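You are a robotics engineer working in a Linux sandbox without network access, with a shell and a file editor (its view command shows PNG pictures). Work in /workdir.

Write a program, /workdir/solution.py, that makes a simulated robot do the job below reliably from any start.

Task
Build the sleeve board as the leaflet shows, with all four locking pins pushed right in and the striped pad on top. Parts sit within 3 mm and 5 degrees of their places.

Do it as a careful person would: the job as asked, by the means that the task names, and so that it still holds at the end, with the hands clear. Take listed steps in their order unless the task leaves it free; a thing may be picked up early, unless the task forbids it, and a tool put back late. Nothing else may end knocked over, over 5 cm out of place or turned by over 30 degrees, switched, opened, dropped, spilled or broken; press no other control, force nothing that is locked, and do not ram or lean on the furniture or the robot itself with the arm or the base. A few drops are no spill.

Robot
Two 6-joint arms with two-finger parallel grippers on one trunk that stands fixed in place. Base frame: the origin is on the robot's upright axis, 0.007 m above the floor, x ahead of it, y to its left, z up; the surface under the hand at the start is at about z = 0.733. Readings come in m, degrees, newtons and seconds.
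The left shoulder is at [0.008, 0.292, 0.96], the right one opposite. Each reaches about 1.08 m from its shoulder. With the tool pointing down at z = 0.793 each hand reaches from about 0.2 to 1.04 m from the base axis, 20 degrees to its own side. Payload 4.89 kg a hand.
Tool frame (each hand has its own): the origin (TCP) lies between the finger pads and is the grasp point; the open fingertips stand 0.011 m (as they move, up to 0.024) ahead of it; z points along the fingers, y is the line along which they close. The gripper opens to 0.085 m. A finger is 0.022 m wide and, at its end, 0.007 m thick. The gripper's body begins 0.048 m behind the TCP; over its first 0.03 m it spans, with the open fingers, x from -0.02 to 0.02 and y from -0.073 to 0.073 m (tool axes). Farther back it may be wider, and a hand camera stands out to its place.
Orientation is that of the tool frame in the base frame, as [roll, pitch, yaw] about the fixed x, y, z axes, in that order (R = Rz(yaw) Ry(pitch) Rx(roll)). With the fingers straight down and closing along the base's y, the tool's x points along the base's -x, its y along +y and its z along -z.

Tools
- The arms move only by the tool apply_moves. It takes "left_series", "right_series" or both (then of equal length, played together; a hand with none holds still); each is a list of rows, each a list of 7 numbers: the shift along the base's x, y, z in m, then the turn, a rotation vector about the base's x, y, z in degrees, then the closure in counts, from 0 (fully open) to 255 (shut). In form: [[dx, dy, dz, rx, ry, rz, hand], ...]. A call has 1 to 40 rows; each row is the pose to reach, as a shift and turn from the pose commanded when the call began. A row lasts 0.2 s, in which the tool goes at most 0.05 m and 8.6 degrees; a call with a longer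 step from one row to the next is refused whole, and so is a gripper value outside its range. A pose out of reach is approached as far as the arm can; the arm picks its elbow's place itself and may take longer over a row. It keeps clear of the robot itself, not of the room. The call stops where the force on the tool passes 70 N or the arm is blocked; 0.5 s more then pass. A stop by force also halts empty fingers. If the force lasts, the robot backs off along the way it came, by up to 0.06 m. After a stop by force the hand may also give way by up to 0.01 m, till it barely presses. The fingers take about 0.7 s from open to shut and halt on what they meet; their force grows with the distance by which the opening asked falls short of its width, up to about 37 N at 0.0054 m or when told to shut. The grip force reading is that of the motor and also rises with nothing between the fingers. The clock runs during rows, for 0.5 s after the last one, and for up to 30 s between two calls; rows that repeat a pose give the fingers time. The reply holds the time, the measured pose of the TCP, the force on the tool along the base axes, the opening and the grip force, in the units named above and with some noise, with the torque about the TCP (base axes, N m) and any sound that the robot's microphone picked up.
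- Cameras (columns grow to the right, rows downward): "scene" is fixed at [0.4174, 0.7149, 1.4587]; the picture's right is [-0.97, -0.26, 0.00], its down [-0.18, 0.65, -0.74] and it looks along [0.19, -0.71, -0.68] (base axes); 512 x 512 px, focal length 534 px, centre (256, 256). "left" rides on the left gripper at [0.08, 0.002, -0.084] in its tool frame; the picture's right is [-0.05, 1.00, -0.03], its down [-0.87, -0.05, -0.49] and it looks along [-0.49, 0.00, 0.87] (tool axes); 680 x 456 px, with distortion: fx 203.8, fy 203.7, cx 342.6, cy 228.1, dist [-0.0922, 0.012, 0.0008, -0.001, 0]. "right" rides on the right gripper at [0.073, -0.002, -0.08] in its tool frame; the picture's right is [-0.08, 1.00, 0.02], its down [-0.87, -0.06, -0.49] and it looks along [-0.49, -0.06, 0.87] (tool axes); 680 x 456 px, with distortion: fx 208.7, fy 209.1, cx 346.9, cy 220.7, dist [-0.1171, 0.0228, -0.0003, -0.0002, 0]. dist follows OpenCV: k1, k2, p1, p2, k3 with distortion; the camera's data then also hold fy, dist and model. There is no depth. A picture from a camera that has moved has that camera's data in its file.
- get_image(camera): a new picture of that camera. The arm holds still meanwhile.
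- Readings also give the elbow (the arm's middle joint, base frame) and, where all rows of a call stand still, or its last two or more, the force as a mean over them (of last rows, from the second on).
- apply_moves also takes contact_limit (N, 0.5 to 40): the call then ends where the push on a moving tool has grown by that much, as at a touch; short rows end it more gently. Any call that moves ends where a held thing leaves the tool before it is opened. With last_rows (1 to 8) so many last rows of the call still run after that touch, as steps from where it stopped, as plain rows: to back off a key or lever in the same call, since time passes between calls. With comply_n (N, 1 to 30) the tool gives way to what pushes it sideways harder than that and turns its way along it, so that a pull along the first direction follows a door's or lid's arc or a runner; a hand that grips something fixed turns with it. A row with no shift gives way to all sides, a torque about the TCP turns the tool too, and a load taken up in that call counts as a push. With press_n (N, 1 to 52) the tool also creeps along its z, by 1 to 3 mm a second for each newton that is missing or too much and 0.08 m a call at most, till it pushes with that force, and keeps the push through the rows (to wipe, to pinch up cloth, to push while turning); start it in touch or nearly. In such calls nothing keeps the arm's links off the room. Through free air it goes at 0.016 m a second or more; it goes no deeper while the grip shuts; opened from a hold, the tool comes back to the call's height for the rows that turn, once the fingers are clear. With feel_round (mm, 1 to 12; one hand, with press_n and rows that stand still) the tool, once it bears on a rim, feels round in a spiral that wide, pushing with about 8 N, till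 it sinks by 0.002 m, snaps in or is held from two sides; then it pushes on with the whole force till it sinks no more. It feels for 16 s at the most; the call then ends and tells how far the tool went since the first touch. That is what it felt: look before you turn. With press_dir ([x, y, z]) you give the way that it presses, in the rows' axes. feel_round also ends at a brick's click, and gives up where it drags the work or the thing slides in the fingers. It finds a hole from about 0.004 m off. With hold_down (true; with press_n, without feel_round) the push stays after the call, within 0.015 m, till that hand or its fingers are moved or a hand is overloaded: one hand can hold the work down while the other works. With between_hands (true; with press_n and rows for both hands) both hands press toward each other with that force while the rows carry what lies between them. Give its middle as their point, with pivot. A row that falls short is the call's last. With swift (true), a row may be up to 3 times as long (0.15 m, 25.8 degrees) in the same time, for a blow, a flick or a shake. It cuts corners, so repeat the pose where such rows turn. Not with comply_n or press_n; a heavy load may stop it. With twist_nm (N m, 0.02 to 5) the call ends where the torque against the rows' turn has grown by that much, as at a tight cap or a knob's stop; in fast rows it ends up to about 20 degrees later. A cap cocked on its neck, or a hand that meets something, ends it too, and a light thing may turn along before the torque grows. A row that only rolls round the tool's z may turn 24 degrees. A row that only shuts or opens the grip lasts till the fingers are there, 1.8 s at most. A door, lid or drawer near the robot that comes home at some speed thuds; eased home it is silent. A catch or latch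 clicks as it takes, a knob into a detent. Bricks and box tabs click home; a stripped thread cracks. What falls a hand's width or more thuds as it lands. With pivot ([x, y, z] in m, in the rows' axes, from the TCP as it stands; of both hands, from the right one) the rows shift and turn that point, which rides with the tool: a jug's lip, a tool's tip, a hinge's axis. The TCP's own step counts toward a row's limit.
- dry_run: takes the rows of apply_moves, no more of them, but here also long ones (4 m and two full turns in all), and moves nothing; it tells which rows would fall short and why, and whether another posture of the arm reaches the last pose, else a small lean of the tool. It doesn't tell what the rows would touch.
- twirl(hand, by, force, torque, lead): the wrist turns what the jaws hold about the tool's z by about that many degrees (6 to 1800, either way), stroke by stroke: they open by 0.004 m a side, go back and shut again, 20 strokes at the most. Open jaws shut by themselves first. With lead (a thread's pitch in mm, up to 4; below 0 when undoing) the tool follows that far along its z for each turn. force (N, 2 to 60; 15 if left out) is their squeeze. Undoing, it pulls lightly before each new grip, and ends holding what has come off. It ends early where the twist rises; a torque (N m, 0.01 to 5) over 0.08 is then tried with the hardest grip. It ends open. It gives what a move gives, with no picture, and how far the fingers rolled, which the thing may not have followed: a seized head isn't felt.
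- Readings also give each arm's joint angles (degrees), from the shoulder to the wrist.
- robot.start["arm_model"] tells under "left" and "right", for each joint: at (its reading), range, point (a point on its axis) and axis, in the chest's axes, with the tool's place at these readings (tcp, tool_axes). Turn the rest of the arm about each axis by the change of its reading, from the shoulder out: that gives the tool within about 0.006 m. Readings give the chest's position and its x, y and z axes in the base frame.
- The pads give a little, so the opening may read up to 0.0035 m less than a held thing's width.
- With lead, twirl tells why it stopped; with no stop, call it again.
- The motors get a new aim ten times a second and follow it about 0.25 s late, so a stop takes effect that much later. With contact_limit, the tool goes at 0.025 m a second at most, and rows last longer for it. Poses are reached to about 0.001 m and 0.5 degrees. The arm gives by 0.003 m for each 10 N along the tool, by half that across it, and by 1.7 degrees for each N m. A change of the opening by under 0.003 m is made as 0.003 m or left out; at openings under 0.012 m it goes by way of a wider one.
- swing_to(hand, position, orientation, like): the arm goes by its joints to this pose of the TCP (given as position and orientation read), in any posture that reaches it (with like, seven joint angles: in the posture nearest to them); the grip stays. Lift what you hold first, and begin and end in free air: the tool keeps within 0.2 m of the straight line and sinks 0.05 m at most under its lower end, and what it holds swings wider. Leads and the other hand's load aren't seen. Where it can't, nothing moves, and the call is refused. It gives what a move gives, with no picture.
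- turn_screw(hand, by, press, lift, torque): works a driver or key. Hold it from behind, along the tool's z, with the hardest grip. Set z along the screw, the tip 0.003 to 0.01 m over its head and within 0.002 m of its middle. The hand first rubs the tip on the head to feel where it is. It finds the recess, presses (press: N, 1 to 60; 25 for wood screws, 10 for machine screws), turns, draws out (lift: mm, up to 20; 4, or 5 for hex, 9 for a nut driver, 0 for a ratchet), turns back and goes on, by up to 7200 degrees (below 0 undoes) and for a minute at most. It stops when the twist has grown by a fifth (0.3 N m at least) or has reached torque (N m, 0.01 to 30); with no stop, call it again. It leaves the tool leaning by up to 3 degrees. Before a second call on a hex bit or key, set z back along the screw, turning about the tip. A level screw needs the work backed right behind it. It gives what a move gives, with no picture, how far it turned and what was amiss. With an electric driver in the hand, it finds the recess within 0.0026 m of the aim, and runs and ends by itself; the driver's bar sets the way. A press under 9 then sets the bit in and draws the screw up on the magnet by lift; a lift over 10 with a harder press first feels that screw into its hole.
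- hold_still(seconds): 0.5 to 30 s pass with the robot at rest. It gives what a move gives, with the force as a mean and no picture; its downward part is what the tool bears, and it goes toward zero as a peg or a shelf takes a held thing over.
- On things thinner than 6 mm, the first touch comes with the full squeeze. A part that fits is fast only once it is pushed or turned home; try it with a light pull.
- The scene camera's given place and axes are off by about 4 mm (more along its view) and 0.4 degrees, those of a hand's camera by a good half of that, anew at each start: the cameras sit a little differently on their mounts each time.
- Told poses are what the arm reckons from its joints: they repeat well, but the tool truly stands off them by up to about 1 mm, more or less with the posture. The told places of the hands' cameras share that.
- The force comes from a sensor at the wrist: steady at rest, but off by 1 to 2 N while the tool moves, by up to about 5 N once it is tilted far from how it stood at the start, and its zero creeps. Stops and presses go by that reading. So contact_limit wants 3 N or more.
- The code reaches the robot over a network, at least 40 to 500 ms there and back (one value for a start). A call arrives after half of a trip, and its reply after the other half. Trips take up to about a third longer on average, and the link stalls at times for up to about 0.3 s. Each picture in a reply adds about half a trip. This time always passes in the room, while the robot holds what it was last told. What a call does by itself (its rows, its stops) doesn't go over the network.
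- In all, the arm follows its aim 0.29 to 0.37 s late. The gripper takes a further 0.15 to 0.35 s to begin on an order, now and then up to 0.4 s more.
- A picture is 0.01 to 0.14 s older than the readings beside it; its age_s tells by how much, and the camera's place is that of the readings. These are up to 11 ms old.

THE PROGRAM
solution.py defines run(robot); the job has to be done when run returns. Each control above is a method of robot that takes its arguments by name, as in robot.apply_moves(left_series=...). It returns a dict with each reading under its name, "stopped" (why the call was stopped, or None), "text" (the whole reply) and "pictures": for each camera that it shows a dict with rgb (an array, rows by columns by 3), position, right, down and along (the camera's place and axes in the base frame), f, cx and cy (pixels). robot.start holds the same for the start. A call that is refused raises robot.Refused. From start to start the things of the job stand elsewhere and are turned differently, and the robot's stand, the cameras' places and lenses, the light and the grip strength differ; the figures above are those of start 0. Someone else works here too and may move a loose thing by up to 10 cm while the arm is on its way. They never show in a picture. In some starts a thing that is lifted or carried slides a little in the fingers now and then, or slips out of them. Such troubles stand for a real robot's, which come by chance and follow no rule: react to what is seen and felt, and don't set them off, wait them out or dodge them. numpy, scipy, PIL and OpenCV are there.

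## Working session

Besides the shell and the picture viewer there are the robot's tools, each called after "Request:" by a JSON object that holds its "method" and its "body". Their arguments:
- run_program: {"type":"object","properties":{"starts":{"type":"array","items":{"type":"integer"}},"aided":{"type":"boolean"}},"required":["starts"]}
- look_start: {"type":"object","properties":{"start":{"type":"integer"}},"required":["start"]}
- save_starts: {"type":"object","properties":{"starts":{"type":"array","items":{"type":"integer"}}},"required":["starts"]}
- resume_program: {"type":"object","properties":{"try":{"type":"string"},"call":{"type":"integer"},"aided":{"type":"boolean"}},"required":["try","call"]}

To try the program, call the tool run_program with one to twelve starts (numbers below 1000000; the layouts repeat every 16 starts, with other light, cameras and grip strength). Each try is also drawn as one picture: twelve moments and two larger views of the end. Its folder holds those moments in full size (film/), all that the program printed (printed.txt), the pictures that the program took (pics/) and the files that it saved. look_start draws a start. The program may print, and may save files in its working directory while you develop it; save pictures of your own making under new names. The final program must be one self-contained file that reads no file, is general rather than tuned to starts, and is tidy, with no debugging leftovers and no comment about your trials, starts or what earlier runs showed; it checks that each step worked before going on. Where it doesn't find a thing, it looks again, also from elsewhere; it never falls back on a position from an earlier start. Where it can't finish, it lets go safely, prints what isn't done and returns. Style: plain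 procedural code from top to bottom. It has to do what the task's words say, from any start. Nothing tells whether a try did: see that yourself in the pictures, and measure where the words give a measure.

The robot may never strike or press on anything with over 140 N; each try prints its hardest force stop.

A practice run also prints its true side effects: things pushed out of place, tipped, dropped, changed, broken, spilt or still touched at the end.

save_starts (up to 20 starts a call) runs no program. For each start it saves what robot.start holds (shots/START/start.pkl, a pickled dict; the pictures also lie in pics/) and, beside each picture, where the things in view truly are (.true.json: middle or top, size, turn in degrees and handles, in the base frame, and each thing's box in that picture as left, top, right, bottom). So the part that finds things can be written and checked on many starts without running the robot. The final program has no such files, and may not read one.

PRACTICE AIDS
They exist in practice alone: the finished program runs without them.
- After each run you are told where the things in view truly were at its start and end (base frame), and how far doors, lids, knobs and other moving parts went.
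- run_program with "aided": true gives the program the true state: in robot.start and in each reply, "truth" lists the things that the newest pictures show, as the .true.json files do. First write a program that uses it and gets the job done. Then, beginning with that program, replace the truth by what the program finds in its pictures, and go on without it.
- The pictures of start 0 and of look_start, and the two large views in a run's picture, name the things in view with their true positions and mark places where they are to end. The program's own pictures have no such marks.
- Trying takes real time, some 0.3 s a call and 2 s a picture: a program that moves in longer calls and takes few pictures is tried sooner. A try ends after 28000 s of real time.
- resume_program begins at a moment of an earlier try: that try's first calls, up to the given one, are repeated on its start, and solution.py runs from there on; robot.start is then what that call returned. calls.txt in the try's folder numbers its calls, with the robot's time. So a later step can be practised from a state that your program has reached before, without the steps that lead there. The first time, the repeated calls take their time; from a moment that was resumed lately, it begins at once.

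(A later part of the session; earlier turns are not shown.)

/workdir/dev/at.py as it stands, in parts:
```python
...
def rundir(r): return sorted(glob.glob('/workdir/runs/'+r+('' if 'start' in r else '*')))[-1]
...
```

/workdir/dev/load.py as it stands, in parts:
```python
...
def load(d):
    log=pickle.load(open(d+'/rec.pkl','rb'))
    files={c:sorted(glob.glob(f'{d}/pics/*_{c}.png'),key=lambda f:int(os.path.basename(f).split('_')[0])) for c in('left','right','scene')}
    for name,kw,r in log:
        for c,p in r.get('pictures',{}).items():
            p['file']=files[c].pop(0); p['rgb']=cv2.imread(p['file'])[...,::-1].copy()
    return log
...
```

View /workdir/v/a.png

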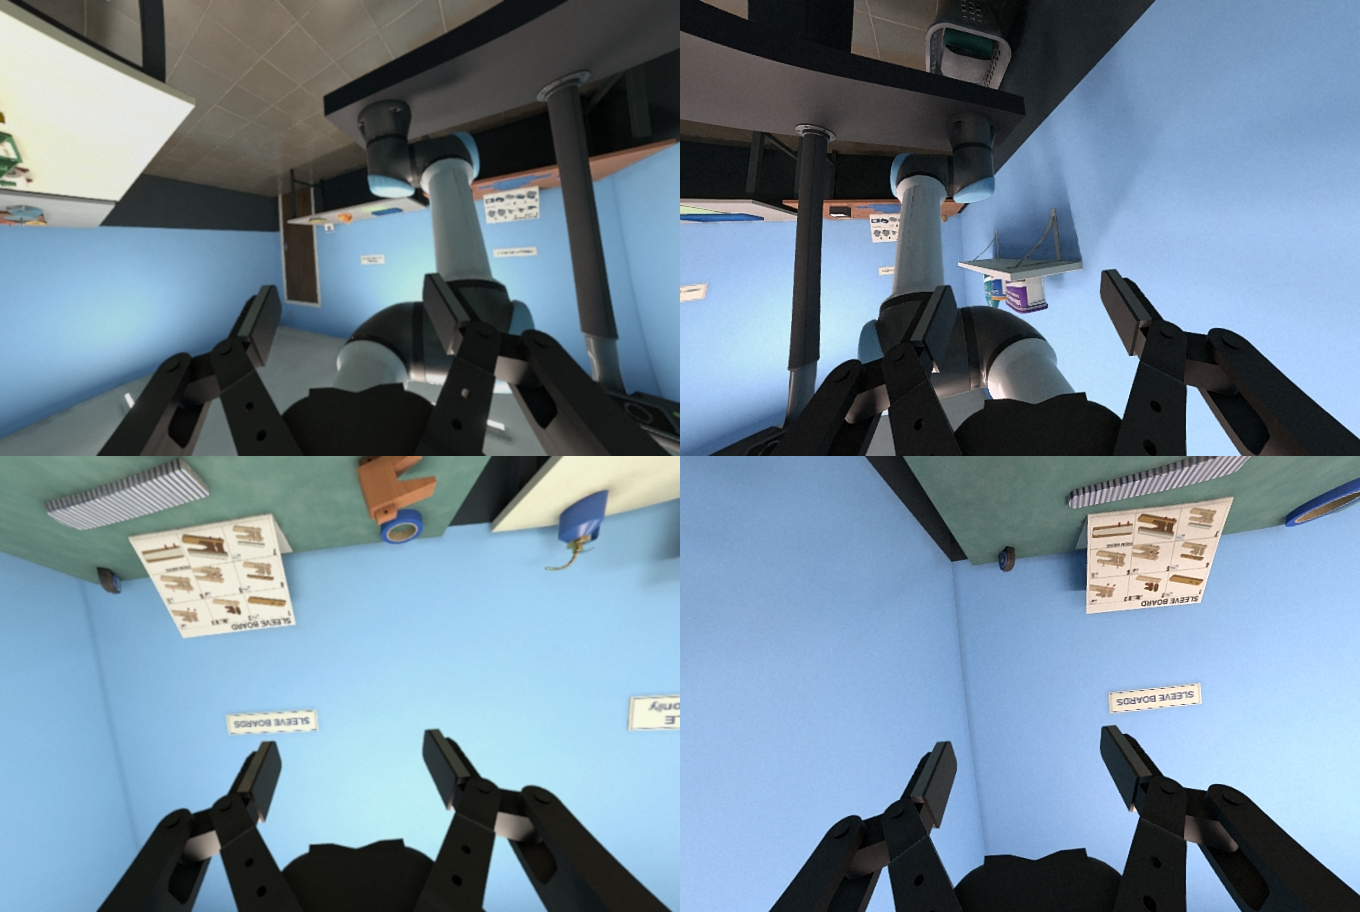

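```bash
cd /workdir/dev; export OPENBLAS_NUM_THREADS=1; python3 - <<'E'
from at import *
np.set_printoptions(precision=3)
L=load(rundir('034_start148')); P={c:p for x in L if x[0]=='get_image' for c,p in x[2]['pictures'].items()}
def ray(p,u,v):
    K=np.array([[p['f'],0,p['cx']],[0,p['fy'],p['cy']],[0,0,1]]); q=cv2.undistortPointsIter(np.float64([[[u,v]]]),K,np.array(p['dist']),None,None,(3,100,1e-9))[0,0]
    return np.array(p['position']),q[0]*np.array(p['right'])+q[1]*np.array(p['down'])+p['along']
for c,u,v in (('left',323,112),('left',365,148),('right',343,115),('right',300,168),('left',500,175)):
    o,d=ray(P[c],u,v); print(c,u,v,o+d*(0.7975-o[2])/d[2])
for u,v in ((328,279),(402,268),(279,265)):
    o,d=ray(P['right'],u,v); print(u,v,o,[o+d*(x-o[0])/d[0] for x in (-.1,-.2,-.3,-.8)])
cv2.imwrite('/workdir/v/a.png',cv2.resize(P['right']['rgb'][60:340,200:440,::-1],None,fx=3,fy=3,interpolation=cv2.INTER_CUBIC)[::-1,::-1])
E
```

```text
left 323 112 [0.183 0.543 0.797]
left 365 148 [-0.075  0.546  0.797]
right 343 115 [ 0.152 -0.545  0.797]
right 300 168 [-0.271 -0.551  0.798]
left 500 175 [-0.851  0.054  0.797]
328 279 [ 0.616 -0.244  1.17 ] [array([-0.1  , -0.568,  1.287]), array([-0.2  , -0.614,  1.303]), array([-0.3  , -0.659,  1.319]), array([-0.8  , -0.885,  1.401])]
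402 268 [ 0.616 -0.244  1.17 ] [array([-0.1  , -0.935,  1.297]), array([-0.2  , -1.031,  1.314]), array([-0.3  , -1.128,  1.332]), array([-0.8 , -1.61,  1.42])]
279 265 [ 0.616 -0.244  1.17 ] [array([-0.1  , -0.395,  1.216]), array([-0.2  , -0.416,  1.222]), array([-0.3  , -0.437,  1.229]), array([-0.8  , -0.543,  1.261])]
```

View /workdir/v/a.png

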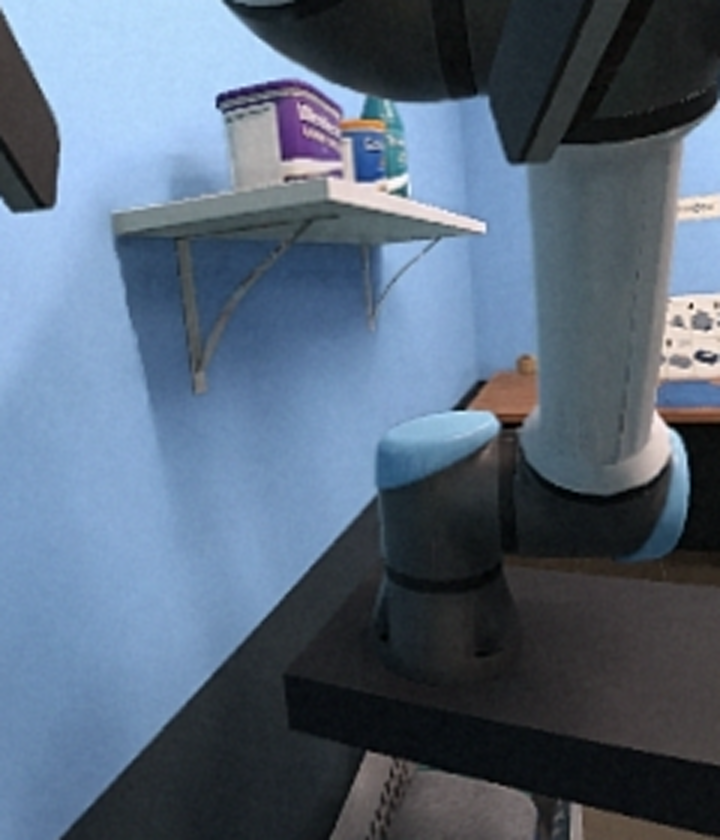

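```bash
cd /workdir && wc -l src/* && cat src/00_head* src/10_* src/30_*
```

```text
    23 src/00_head.py
    55 src/10_geometry.py
   112 src/20_shapes.py
   108 src/30_arms.py
   247 src/40_views.py
   429 src/50_find.py
   253 src/60_moves.py
   179 src/70_survey.py
   295 src/80_handle.py
   350 src/85_mount.py
    52 src/90_run.py
  2103 total
"""Builds the sleeve board: base, two posts, two pins, arm board, two pins, two dowels, pad."""
import copy
import functools
import itertools

import cv2
import numpy as np
from scipy import ndimage
from scipy.spatial import ConvexHull
from scipy.spatial.distance import cdist
from scipy.spatial.transform import Rotation

X, Y, Z = np.eye(3)
HANDS = ("left", "right")
PINS = ("pin 1", "pin 2", "pin 3", "pin 4")
DOWELS = ("dowel 1", "dowel 2")
ORDER = ("post", "knee", *PINS[:2], "arm", *PINS[2:], *DOWELS, "pad")


class Setback(Exception):
    """A step didn't work; the text tells how."""


# ---------------------------------------------------------------- geometry

def unit(v):
    v = np.asarray(v, float)
    return v / np.maximum(np.linalg.norm(v, axis=-1, keepdims=True), 1e-12)


def turn(axis, degrees):
    return Rotation.from_rotvec(np.asarray(axis, float) * np.radians(degrees)).as_matrix()


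def rotvec(R):
    return Rotation.from_matrix(R).as_rotvec(degrees=True)


def frame(p=(0, 0, 0), R=np.eye(3)):
    T = np.eye(4)
    T[:3, :3], T[:3, 3] = R, p
    return T


def inverse(T):
    return frame(-T[:3, :3].T @ T[:3, 3], T[:3, :3].T)


def place(T, points):
    return np.asarray(points, float) @ T[:3, :3].T + T[:3, 3]


def shifted(T, by):
    return frame(T[:3, 3] + by, T[:3, :3])


def heading(v):
    return np.degrees(np.arctan2(v[1], v[0]))


def angle_between(a, b):
    return np.degrees(np.arccos(np.clip(unit(a) @ unit(b), -1, 1)))


def swing(a, b):
    """The smallest rotation that takes direction a to direction b."""
    return turn(unit(np.cross(a, b)), angle_between(a, b))


def between(A, B, share):
    return frame(A[:3, 3] + share * (B - A)[:3, 3], turn(rotvec(B[:3, :3] @ A[:3, :3].T), share) @ A[:3, :3])


def apart(A, B):
    """Distance and angle between two poses."""
    return np.linalg.norm(A[:3, 3] - B[:3, 3]), np.linalg.norm(rotvec(A[:3, :3] @ B[:3, :3].T))


# ---------------------------------------------------------------- the arms

UPPER_ARM, FOREARM, WRIST_SIDE, WRIST_AHEAD, TOOL_LENGTH = 0.425, 0.392, 0.134, 0.100, 0.242
JOINT_LOW = np.array([-160, -80, 12, -60, 15, -171])
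JOINT_HIGH = np.array([160, 108, 160, 267, 165, 171])
LINK_RADII = np.repeat([0.062, 0.052, 0.056, 0.056, 0.050], 6)
FULL_OPENING = 0.085
HAND_EXTRAS = [box((0.060, 0.112), (-0.022, 0.022), (-0.135, -0.074)),
               box((-0.064, -0.035), (-0.022, 0.022), (-0.135, -0.085))]
TRUNK_FRONT, TRUNK_TOP = 0.16, 0.80
OWN_SPACE = np.array([(-0.5, -0.64, 0), (0.95, 0.64, 0)])
DOWN = np.diag([-1.0, 1.0, -1.0])


def side_of(hand):
    return 1 if hand == "left" else -1


def other_hand(hand):
    return HANDS[hand == "left"]


def nearest_hands(job, spot):
    return sorted(HANDS, key=lambda hand: np.linalg.norm(job["shoulder"][hand] - spot))


def tool_pose(job, hand):
    reading = job["reading"]
    return frame(reading[hand + "_position"],
                 Rotation.from_euler("xyz", reading[hand + "_orientation"], degrees=True).as_matrix())


def tool_force(job, hand):
    return np.array(job["reading"][hand + "_force"])


def opening(job, hand):
    return job["reading"][hand + "_width"]


def pointing(yaw=0.0, lean=0.0):
    """Fingers down, leaning ahead (away from the camera) by lean, then turned by yaw."""
    return turn(Z, yaw) @ turn(Y, -lean) @ DOWN


def posture(job, hand, T):
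    """Joint angles and link end points that bring the tool to T; None if it is out of reach."""
    mirror = np.array([1.0, -side_of(hand), 1.0])
    tool_x, tool_z = T[:3, 0] * mirror, T[:3, 2] * mirror
    wrist = (T[:3, 3] - job["shoulder"][hand]) * mirror - TOOL_LENGTH * tool_z
    spread = np.hypot(wrist[0], wrist[1])
    if spread < 1.5 * WRIST_SIDE:
        return None
    azimuth = np.arctan2(wrist[1], wrist[0]) - np.arcsin(WRIST_SIDE / spread)
    ahead = np.array([np.cos(azimuth), np.sin(azimuth), 0])
    across = np.array([-ahead[1], ahead[0], 0])
    pitch = np.arctan2(tool_z @ ahead, -tool_z[2])
    link = np.cos(pitch) * ahead + np.sin(pitch) * Z
    knuckle = wrist - WRIST_AHEAD * link - WRIST_SIDE * across
    bend = (knuckle @ knuckle - UPPER_ARM ** 2 - FOREARM ** 2) / (2 * UPPER_ARM * FOREARM)
    if abs(bend) > 1:
        return None
    bend = np.arccos(bend)
    lift = (np.arctan2(knuckle @ ahead, knuckle[2])
            - np.arctan2(FOREARM * np.sin(bend), UPPER_ARM + FOREARM * np.cos(bend)))
    roll = np.arctan2(mirror[1] * (T[:3, 1] * mirror) @ link, -tool_x @ link)
    joints = np.degrees([azimuth, lift, bend, lift + bend + pitch,
                         np.arccos(np.clip(tool_z @ across, -1, 1)), roll])
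    if (joints < JOINT_LOW).any() or (joints > JOINT_HIGH).any():
        return None
    elbow = UPPER_ARM * (np.sin(lift) * ahead + np.cos(lift) * Z)
    offset = WRIST_SIDE * across
    links = [(offset, elbow + offset), (elbow, knuckle), (knuckle, knuckle + offset),
             (knuckle + offset, wrist), (wrist, wrist + 0.07 * tool_z)]
    return joints, np.array(links) * mirror + job["shoulder"][hand]


def fingertip(width):
    """How far the fingertips stand ahead of the TCP at this opening."""
    return np.sqrt(0.057 ** 2 - (width / 2 - 0.006) ** 2) - 0.0328


def hand_pieces(width):
    """The fingers (first two), their links and the gripper's body as boxes in the tool frame."""
    tip, y = fingertip(width), width / 2

    def taper(half, near, near_z, far, far_z):
        return np.stack([box((-half, half), near, (near_z,)), box((-half, half), far, (far_z,))],
                        1).reshape(8, 3)

    finger = [taper(0.011, (y, y + 0.015), tip - 0.038, (y, y + 0.008), tip),
              taper(0.014, (y + 0.006, y + 0.032), tip - 0.066, (y + 0.002, y + 0.022), tip - 0.036),
              taper(0.020, (0.006, y + 0.030), -0.090, (y + 0.002, y + 0.022), tip - 0.040)]
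    return ([piece * (1, side, 1) for piece in finger for side in (-1, 1)]
            + [box((-0.020, 0.020), (-0.030, 0.030), (-0.075, -0.047)),
               box((-0.039, 0.039), (-0.043, 0.043), (-0.170, -0.072))])


def arm_pieces(job, hand):
    """Convex pieces in the base frame that cover an arm as it stands."""
    T = tool_pose(job, hand)
    reached = posture(job, hand, T)
    ball = unit(box(*[(-1, 0, 1)] * 3))
    return ([place(T, piece) for piece in hand_pieces(opening(job, hand)) + HAND_EXTRAS]
            + [np.vstack([end + radius * ball for end in link])
               for link, radius in zip(reached[1] if reached else (), LINK_RADII[::6])])
```

```bash
cd /workdir && cat src/60_* src/70_*
```

```text
# ---------------------------------------------------------------- moving

@functools.cache
def hand_points(millimetres):
    """Points all over the hand, its camera and its cable box, at this opening."""
    pieces = hand_pieces(millimetres / 1000) + HAND_EXTRAS
    blend = box(*[np.linspace(0, 1, 4)] * 3)
    weights = np.prod(abs(blend[:, None] - box((0, 1), (0, 1), (0, 1))), axis=2)
    return np.vstack([weights @ piece for piece in pieces])


def link_points(links):
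    return (links[:, :1] + np.linspace(0, 1, 6)[:, None] * (links[:, 1:] - links[:, :1])).reshape(-1, 3)


def arm_points(job, hand, T, width):
    """Balls, as middles and radii, that make up an arm with its tool at T."""
    reached = posture(job, hand, T)
    points = place(T, hand_points(round(width * 1000))[::3])
    if not reached:
        return points, np.zeros(len(points))
    return np.vstack([points, link_points(reached[1])]), np.r_[np.zeros(len(points)), LINK_RADII]


def room_around(job, points, ignore, radii=0.0):
    """The least distance of the points from the table's clutter and from the things."""
    clutter = on_map(job["clutter"], points)
    room = np.where(clutter > 0, 0.6 * (points[:, 2] - job["table"] - clutter) - radii, 1).min()
    room = min(room, (np.maximum(points[:, 0] - TRUNK_FRONT, points[:, 2] - TRUNK_TOP) - radii).min() - 0.005,
               (np.minimum(points - job["bounds"][0], job["bounds"][1] - points)[:, :2].min(1) - radii).min())
    low, high = points.min(0), points.max(0)
    for name, thing in job["things"].items():
        middle = thing["T"][:3, 3]
        near = np.linalg.norm(middle - middle.clip(low, high)) < SHAPES[thing["kind"]]["radius"] + 0.05
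        if near and name not in ignore:
            grazing = 0.0022 * (name == "rest")
            room = min(room, (distance_to(job, thing, points) - radii).min() + grazing)
    return room


def room_between_arms(job, hand, T, width, other_T, other_width):
    a, a_radii = arm_points(job, hand, T, width)
    b, b_radii = arm_points(job, other_hand(hand), other_T, other_width)
    return (cdist(a, b) - a_radii[:, None] - b_radii).min()


def room_for_hand(job, hand, T, width, ignore=()):
    """How much room hand and arm have at this pose; -1 if it is out of reach."""
    reached = posture(job, hand, T)
    if not reached:
        return -1
    points, links = place(T, hand_points(round(width * 1000))), link_points(reached[1])
    room = min(points[:, 2].min(), (links[:, 2] - LINK_RADII).min() - 0.01) - job["table"]
    if room < -0.003:
        return room
    return min(room, room_around(job, points, ignore), room_around(job, links, ignore, LINK_RADII + 0.005))


def room_for_thing(job, name, T, ignore=()):
    points = place(T, SHAPES[job["things"][name]["kind"]]["points"][::2] * job["scale"])
    return room_around(job, points, (name, *ignore))


def room_for_load(job, name, T):
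    """How much room a carried part has, with more needed below it in case it slides down in the fingers."""
    lowest = corners_of(job, dict(job["things"][name], T=T))[:, 2].min() - job["table"]
    as_held, slid = (min(room_for_thing(job, name, shifted(T, -sag * Z)), lowest - sag) for sag in (0, 0.015))
    return min(as_held, max(slid, 0.3 * as_held))


def leg(start, goal, whole_turns=0, pace=1.0, turn_rate=7.8):
    """Poses from start to goal, two to a row, with a gentle start and end."""
    quaternion = Rotation.from_matrix(goal[:3, :3] @ start[:3, :3].T).as_quat(canonical=True)
    yaw = 2 * np.degrees(np.arctan2(quaternion[2], quaternion[3])) + 360 * whole_turns
    tip = rotvec(turn(Z, -yaw) @ goal[:3, :3] @ start[:3, :3].T)
    way = goal[:3, 3] - start[:3, 3]
    rows = max(np.linalg.norm(way) / 0.046, np.hypot(yaw, np.linalg.norm(tip)) / turn_rate) / pace
    count = 2 * int(np.ceil(rows + 1))
    speeds = np.minimum(np.minimum(np.arange(count), np.arange(count)[::-1]) + 1, 3)
    return [frame(start[:3, 3] + t * way, turn(Z, t * yaw) @ turn(tip, t) @ start[:3, :3])
            for t in np.cumsum(speeds) / speeds.sum()]


def followable(job, hand, poses):
    postures = [posture(job, hand, T) for T in poses]
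    return all(postures) and abs(np.diff([joints for joints, _ in postures], axis=0)).max() < 40


def room_on_way(job, hand, T, width, load=None, alone=False):
    """How much room an arm and its load (name, pose in the hand) have, also from the other arm unless alone."""
    rooms, other = [room_for_hand(job, hand, T, width, load[:1] if load else ())], other_hand(hand)
    other_state = tool_pose(job, other), opening(job, other)
    if load:
        rooms.append(room_for_load(job, load[0], T @ load[1]))
    if not alone:
        rooms.append(room_between_arms(job, hand, T, width, *other_state))
    if load and not alone:
        points, radii = arm_points(job, other, *other_state)
        rooms.append((distance_to(job, dict(job["things"][load[0]], T=T @ load[1]), points) - radii).min() - 0.01)
    return min(rooms)


def arch(job, hand, room, start, goal, widths, speeds):
    """The lowest clear way up from start, across, and down to goal; None if there is none."""
    def raised(T, height, drawn_in):
        inward = unit((job["shoulder"][hand] - T[:3, 3]) * (1, 1, 0))
        return shifted(T, Z * max(height - T[2, 3], 0) + drawn_in * inward)

    ends = [(T[:3, 3], room(T, width) - 0.002) for T, width in ((start, widths[0]), (goal, max(widths)))]

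    def clear(poses, i):
        margin = min([0.015] + [free + 0.1 * np.linalg.norm(poses[i][:3, 3] - p) for p, free in ends])
        return room(poses[i], widths[0] if i < 0.6 * len(poses) else max(widths)) > margin

    heights = [0, *(max(start[2, 3], goal[2, 3]) + np.array([0, 0.04, 0.09, 0.15, 0.22]))]
    for drawn_in, height, turns in itertools.product((0, 0.05, 0.12, -0.08, 0.2), heights, (0, 1, -1)):
        up, over = raised(start, height, drawn_in), raised(goal, height, drawn_in)
        poses = []
        for a, b, whole in ((start, up, 0), (up, over, turns), (over, goal, 0)):
            if a is up or not np.allclose(a, b):
                poses += leg(a, b, whole, *speeds)
        scattered = sorted(range(len(poses)), key=lambda i: 2 * i % 5)
        if followable(job, hand, poses) and all(clear(poses, i) for i in scattered):
            return poses
    return None


def way_out(room, T, width):
    """A pose in the open that can be reached straight from T; T itself if that isn't cramped."""
    def merit(step):
        rooms = np.minimum([room(shifted(T, share * step), width) for share in (0.1, 0.25, 0.5, 0.75, 1)], 0.016)
        return 3 * rooms.min() + rooms[-1] - 0.01 * np.linalg.norm(step)

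    if room(T, width) > 0.015:
        return T
    ways = unit([*box((-1, 0, 1), (-1, 0, 1), (0, 1)), -T[:3, 2]])
    return shifted(T, max([*(0.03 * ways), *(0.11 * ways)], key=merit))


def route(job, hand, start, goal, widths, load=None, alone=False):
    """A clear way to the goal, or to where a straight last step leads to it; the fingers go from one width to the other."""
    room = functools.partial(room_on_way, job, hand, load=load, alone=alone)
    speeds = (0.7, 4 if load[0] in ("arm", "pad") else 7.8) if load else ()
    poses = room(goal, max(widths)) > 0 and arch(job, hand, room, start, goal, widths, speeds)
    if not poses and room(goal, widths[1]) > -0.001:
        out, back = way_out(room, start, widths[0]), way_out(room, goal, widths[1])
        poses = (out is not start or back is not goal) and arch(job, hand, room, out, back, widths, speeds)
        poses = poses and leg(start, out, pace=0.5) + poses
    return poses


def closure(width):
    return float(np.clip(255 * (1 - width / FULL_OPENING), 0, 255))


def play(job, hand, poses, width=None, **options):
    """Sends the poses as rows, the last third with the fingers at width; tells why it stopped, if so."""
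    closures = np.full(len(poses), float(job["closure"][hand]))
    if width is not None:
        closures[2 * len(poses) // 3:] = closure(width)
    for first in range(0, len(poses), 40):
        aim, batch = job["aim"][hand], poses[first:first + 40]
        rows = [[*(T[:3, 3] - aim[:3, 3]), *rotvec(T[:3, :3] @ aim[:3, :3].T), fingers]
                for T, fingers in zip(batch, closures[first:])]
        job["reading"] = job["robot"].apply_moves(**{hand + "_series": np.array(rows).tolist()}, **options)
        job["closure"][hand] = rows[-1][6]
        stopped, now = job["reading"]["stopped"], tool_pose(job, hand)
        astray = apart(batch[-1], now)[0] > 0.002 and np.linalg.norm(tool_force(job, hand)) < 5
        job["aim"][hand] = now if stopped or astray or "press_n" in options else batch[-1]
        if hand in job["load"]:
            name, in_hand = job["load"][hand]
            job["things"][name]["T"] = now @ in_hand
            if opening(job, hand) < 0.003 or "left the tool" in (stopped or ""):
                del job["load"][hand]
                lose(job, name)
                raise Setback(f"{name} slipped out of the fingers")
        if stopped:
            break
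    return stopped


def set_opening(job, hand, width):
    play(job, hand, [job["aim"][hand]], width)


def go_straight(job, hand, goal, pace=0.5, **options):
    return play(job, hand, leg(job["aim"][hand], goal, pace=pace)[1::2] + [goal], **options)


def go(job, hand, goal, width=None):
    """Moves to the goal by a clear way and sets the fingers to width as it arrives; tells if it got there."""
    widths = opening(job, hand), opening(job, hand) if width is None else width
    poses = route(job, hand, job["aim"][hand], goal, widths, job["load"].get(hand))
    if not poses or play(job, hand, poses[1::2] + poses[-1:], width):
        return False
    if apart(poses[-1], goal)[0] > 0.001:
        go_straight(job, hand, goal, contact_limit=8)
    job["aim"][hand] = between(job["aim"][hand], tool_pose(job, hand), 0.5)
    return apart(tool_pose(job, hand), goal)[0] < 0.005


def homes(job, hand, other_poses):
    """Poses in which a hand is out of the way, with their room from the other hand's poses; the best first."""
    poses = [frame((x, side_of(hand) * y, job["table"] + z), pointing())
             for x, y, z in ((0.36, 0.42, 0.30), (0.52, 0.46, 0.40), (0.36, 0.46, 0.60), (0.68, 0.46, 0.45))]
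    rooms = [min([0.06] + [room_between_arms(job, hand, home, FULL_OPENING, T, FULL_OPENING) for T in other_poses])
             for home in poses]
    return sorted(zip(rooms, poses), key=lambda option: -option[0])


def park(job, hand, other_poses=(), width=None):
    return any((apart(tool_pose(job, hand), home)[0] < 0.03 and width is None) or go(job, hand, home, width)
               for _, home in homes(job, hand, other_poses))


def go_past(job, hand, goal, width=None):
    """Like go, but sends the other arm home and sets the fingers beforehand if it has to."""
    other, poses = other_hand(hand), [goal, tool_pose(job, hand)]
    if room_between_arms(job, hand, goal, FULL_OPENING, tool_pose(job, other), opening(job, other)) < 0.05:
        park(job, other, poses)
    if go(job, hand, goal, width):
        return
    park(job, other, poses)
    set_opening(job, hand, width)
    if not go(job, hand, goal):
        job["hindered"].append(hand)
        raise Setback(f"the {hand} hand found no way")


def push(job, hand, way, limit):
    """Moves slowly along the way till the push has grown by the limit; tells whether it has."""
    shares = np.linspace(0, 1, 2 + int(np.linalg.norm(way) / 0.002))[1:]
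    return bool(play(job, hand, [shifted(job["aim"][hand], share * way) for share in shares], contact_limit=limit))


def press(job, hand, direction, force, rows, **options):
    play(job, hand, [job["aim"][hand]] * rows, press_n=force, press_dir=unit(direction).tolist(), **options)


def ease_off(job, hand):
    """Backs off till the tool hardly presses."""
    for _ in range(4):
        force = tool_force(job, hand)
        if np.linalg.norm(force) > 6:
            go_straight(job, hand, shifted(job["aim"][hand], force * (0.00015, 0.00015, 0.0004)))
            job["aim"][hand] = tool_pose(job, hand)


def straight_down(job, hand):
    """The direction in which to press so that the arm, as it gives, pushes straight down."""
    return -Z - 0.11 * unit((tool_pose(job, hand)[:3, 3] - job["shoulder"][hand]) * (1, 1, 0))


# ---------------------------------------------------------------- looking round

CAMERA_PLACE, CAMERA_AIM = np.array([0.078, 0, -0.083]), unit([-0.3, 0, 0.954])


def viewpoint(target, distance, yaw, lean):
    """The tool pose whose camera has the target in the clear part of its picture."""
    R = pointing(yaw, lean)
    return frame(target - R @ (CAMERA_PLACE + distance * CAMERA_AIM), R)


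def in_sight(job, hand, eye, target, ignore):
    """Whether neither the other arm nor a thing stands between this hand's camera and the target."""
    distances = np.arange(0.02, np.linalg.norm(eye - target), 0.008)
    line = target + distances[:, None] * unit(eye - target)
    other = other_hand(hand)
    points, radii = arm_points(job, other, tool_pose(job, other), opening(job, other))
    return room_around(job, line, ignore, np.minimum(0.15 * distances, 0.012)) > 0 and (cdist(line, points) - radii).min() > 0.01


def viewpoints(job, hand, target, distance, sides=(), ignore=()):
    """Poses that show the target, best from one of these sides and near where the hand is."""
    options = []
    for yaw, lean, farther in itertools.product(range(0, 360, 20), (-10, 10, 30, 45), (0, 0.06, 0.14)):
        T = viewpoint(target, distance + farther, yaw, lean)
        shift, angle = apart(tool_pose(job, hand), T)
        askew = min((angle_between(place(T, CAMERA_PLACE) - target, side) for side in sides), default=0)
        options.append((askew + 150 * farther + 20 * shift + 0.1 * angle, T))
    other = other_hand(hand)
    for _, T in sorted(options, key=lambda option: option[0]):
        if (posture(job, hand, T) and in_sight(job, hand, place(T, CAMERA_PLACE), target, ignore)
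                and room_between_arms(job, hand, T, FULL_OPENING, tool_pose(job, other), opening(job, other)) > 0.04):
            yield T


def look_from(job, hand, poses, count=99):
    """Views from the first so many of these poses that the hand can get to."""
    views = []
    for T in itertools.islice((T for T in poses if room_for_hand(job, hand, T, FULL_OPENING) > 0.02), 10):
        if go(job, hand, T, FULL_OPENING):
            views.append(take_view(job, hand))
            if len(views) == count:
                break
    return views


def table_front(job):
    return AREA[0, 0] + MAP_CELL * np.argmax(job["bare"].mean(1) > 0.25)


def sweep(job, hand, variant=0):
    """Views of this hand's half of the table from above; each variant looks from other places."""
    if other_hand(hand) not in job["load"]:
        park(job, other_hand(hand))
    side, poses = side_of(hand), []
    for ahead, aside, yaw in ((0.12, 0.10, -10), (0.34, 0.13, -35), (0.36, 0.42, 20), (0.16, 0.42, -50), (0.04, 0.3, 0)):
        x = table_front(job) + ahead + 0.05 * np.sin(2.0 * variant)
        y = side * (aside + 0.06 * np.sin(4.0 * variant))
        spot = (np.clip(x, 0.33, 0.85), y, job["table"] + 0.30)
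        leaning = [frame(spot, pointing(side * yaw + 50 * np.sin(variant), lean)) for lean in (0, 10, 20)]
        poses += [T for T in leaning if posture(job, hand, T)][:1]
    return look_from(job, hand, poses)


def calibration_views(job, hand):
    """Views of the base board's nearer half from well different sides."""
    park(job, other_hand(hand))
    ends = place(job["things"]["base"]["T"], [(-0.09, 0, BASE_TOP), (0.09, 0, BASE_TOP)])
    target = max(ends, key=lambda end: side_of(hand) * end[1])
    views = []
    for yaw, leans in ((0, (35, 25)), (80, (-35, -25, -10)), (20, (-10, 0, 10)), (-80, (35, 25, 10))):
        poses = [viewpoint(target, distance, side_of(hand) * yaw, lean)
                 for lean in leans for distance in (0.24, 0.30, 0.36)]
        views += look_from(job, hand, [T for T in poses if T[2, 3] > job["table"] + 0.17], 1)
    return views


def survey(job):
    """Finds the table and all parts, and calibrates the hands' cameras on them."""
    job.update(things={}, tints={}, bare=False)
    views = [take_view(job, hand) for hand in HANDS]
    map_table(job, views)
    job["clutter"] *= 0
    for variant in range(3):
        views += sweep(job, "right", variant) + sweep(job, "left", variant)
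        if find_base(job, views):
            break
    else:
        raise Setback("the base board is nowhere to be seen")
    for name in ("holder", "arm", "rest", "post"):
        find(job, views, name)
    views += calibration_views(job, "left") + calibration_views(job, "right")
    for spans in ((10, 8, 6, 4), (3, 2, 2)):
        trusted = [name for name in job["things"] if name == "base" or likeness(job, views, name) > 0.65]
        fit(job, views, [resting(job, [name]) for name in trusted], spans, calibrate=True)
        fit(job, views, [resting(job, [name]) for name in job["things"]], (4, 3))
    job["calibrated"] = set(HANDS)
    for view in views:
        interpret(job, view)
    names = ("holder", "arm", "rest", "pad", "knee", "post", *PINS, *DOWELS)
    for variant in range(3):
        views += sweep(job, "right", variant) + sweep(job, "left", variant) if variant else []
        for name in names:
            if name not in job["things"] or likeness(job, views, name) < 0.7:
                find(job, views, name)
        job["bare"] = False
        map_table(job, views)
        if job["things"].keys() >= set(names):
            break
    corners = np.vstack([corners_of(job, thing) for thing in job["things"].values()])
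    reach = np.vstack([OWN_SPACE, corners + (0.28, 0.21, 0), corners - (0, 0.21, 0)])
    job["bounds"] = reach.min(0), reach.max(0)
    job["workplace"] = covered_by(np.vstack([corners + step for step in (0.04 * X, -X, 0.04 * Y, -0.04 * Y)]))
    return True


def free_hands_of(job):
    return [hand for hand in HANDS if hand not in job["load"]]


def views_round(job, spot):
    """Views of a spot on the table from three sides."""
    spot = np.r_[spot[:2], job["table"] + 0.02]
    hand = next(hand for hand in nearest_hands(job, spot) if hand not in job["load"])
    if other_hand(hand) not in job["load"]:
        park(job, other_hand(hand))
    views = []
    for yaw in (70, 180, 290):
        poses = viewpoints(job, hand, spot, 0.27, [turn(Z, yaw) @ (X + 1.5 * Z)], list(job["things"]))
        views += look_from(job, hand, (T for T in poses if T[2, 3] > job["table"] + 0.17), 1)
    return views


def more_views(job, spot):
    """Ever wider sets of views: round the spot, if there is one, then all over the table."""
    views = []
    if spot is not None:
        views += views_round(job, spot)
        yield views
    for variant in range(3):
        yield views + [view for hand in free_hands_of(job) for view in sweep(job, hand, variant)]


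def refresh(job, views):
    """Brings up to date the things that these views show to have moved."""
    refit(job, views, resting(job, work(job)))
    for name, thing in list(job["things"].items()):
        close = views_of(job, views, thing)
        if name not in job["built"] and len(close) > 1 and likeness(job, close, name) < 0.5:
            find(job, views, name, fallen=True)
            job["things"].setdefault(name, thing)
            say('   refreshed', name, diff(thing['T'], job['things'][name]['T'])); _check(job, name)  # DEV


def look_for(job, name):
    """Finds a part anew."""
    for views in more_views(job, job["lost"].get(name)):
        refresh(job, views)
        if find(job, views, name, fallen=True):
            _check(job, name)  # DEV
            return map_table(job, views)
    raise Setback(f"{name} is nowhere to be seen")


def look_for_work(job):
    """Finds the base board anew, with all that is built on it."""
    built = {name: job["things"][name] for name in job["built"]}
    for views in more_views(job, built["base"]["T"][:3, 3]):
        for name in built:
            del job["things"][name]
        found = find(job, views, "base") and job["things"]["base"]["T"]
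        job["things"].update(built)
        for yaw in (0, 180) if found is not False else ():
            move_things(job, built, found @ frame(R=turn(Z, yaw)) @ inverse(built["base"]["T"]))
            if refit(job, views, resting(job, work(job))) and likeness(job, views, *built) > 0.7:
                return
    raise Setback("the base board is nowhere to be seen")
```

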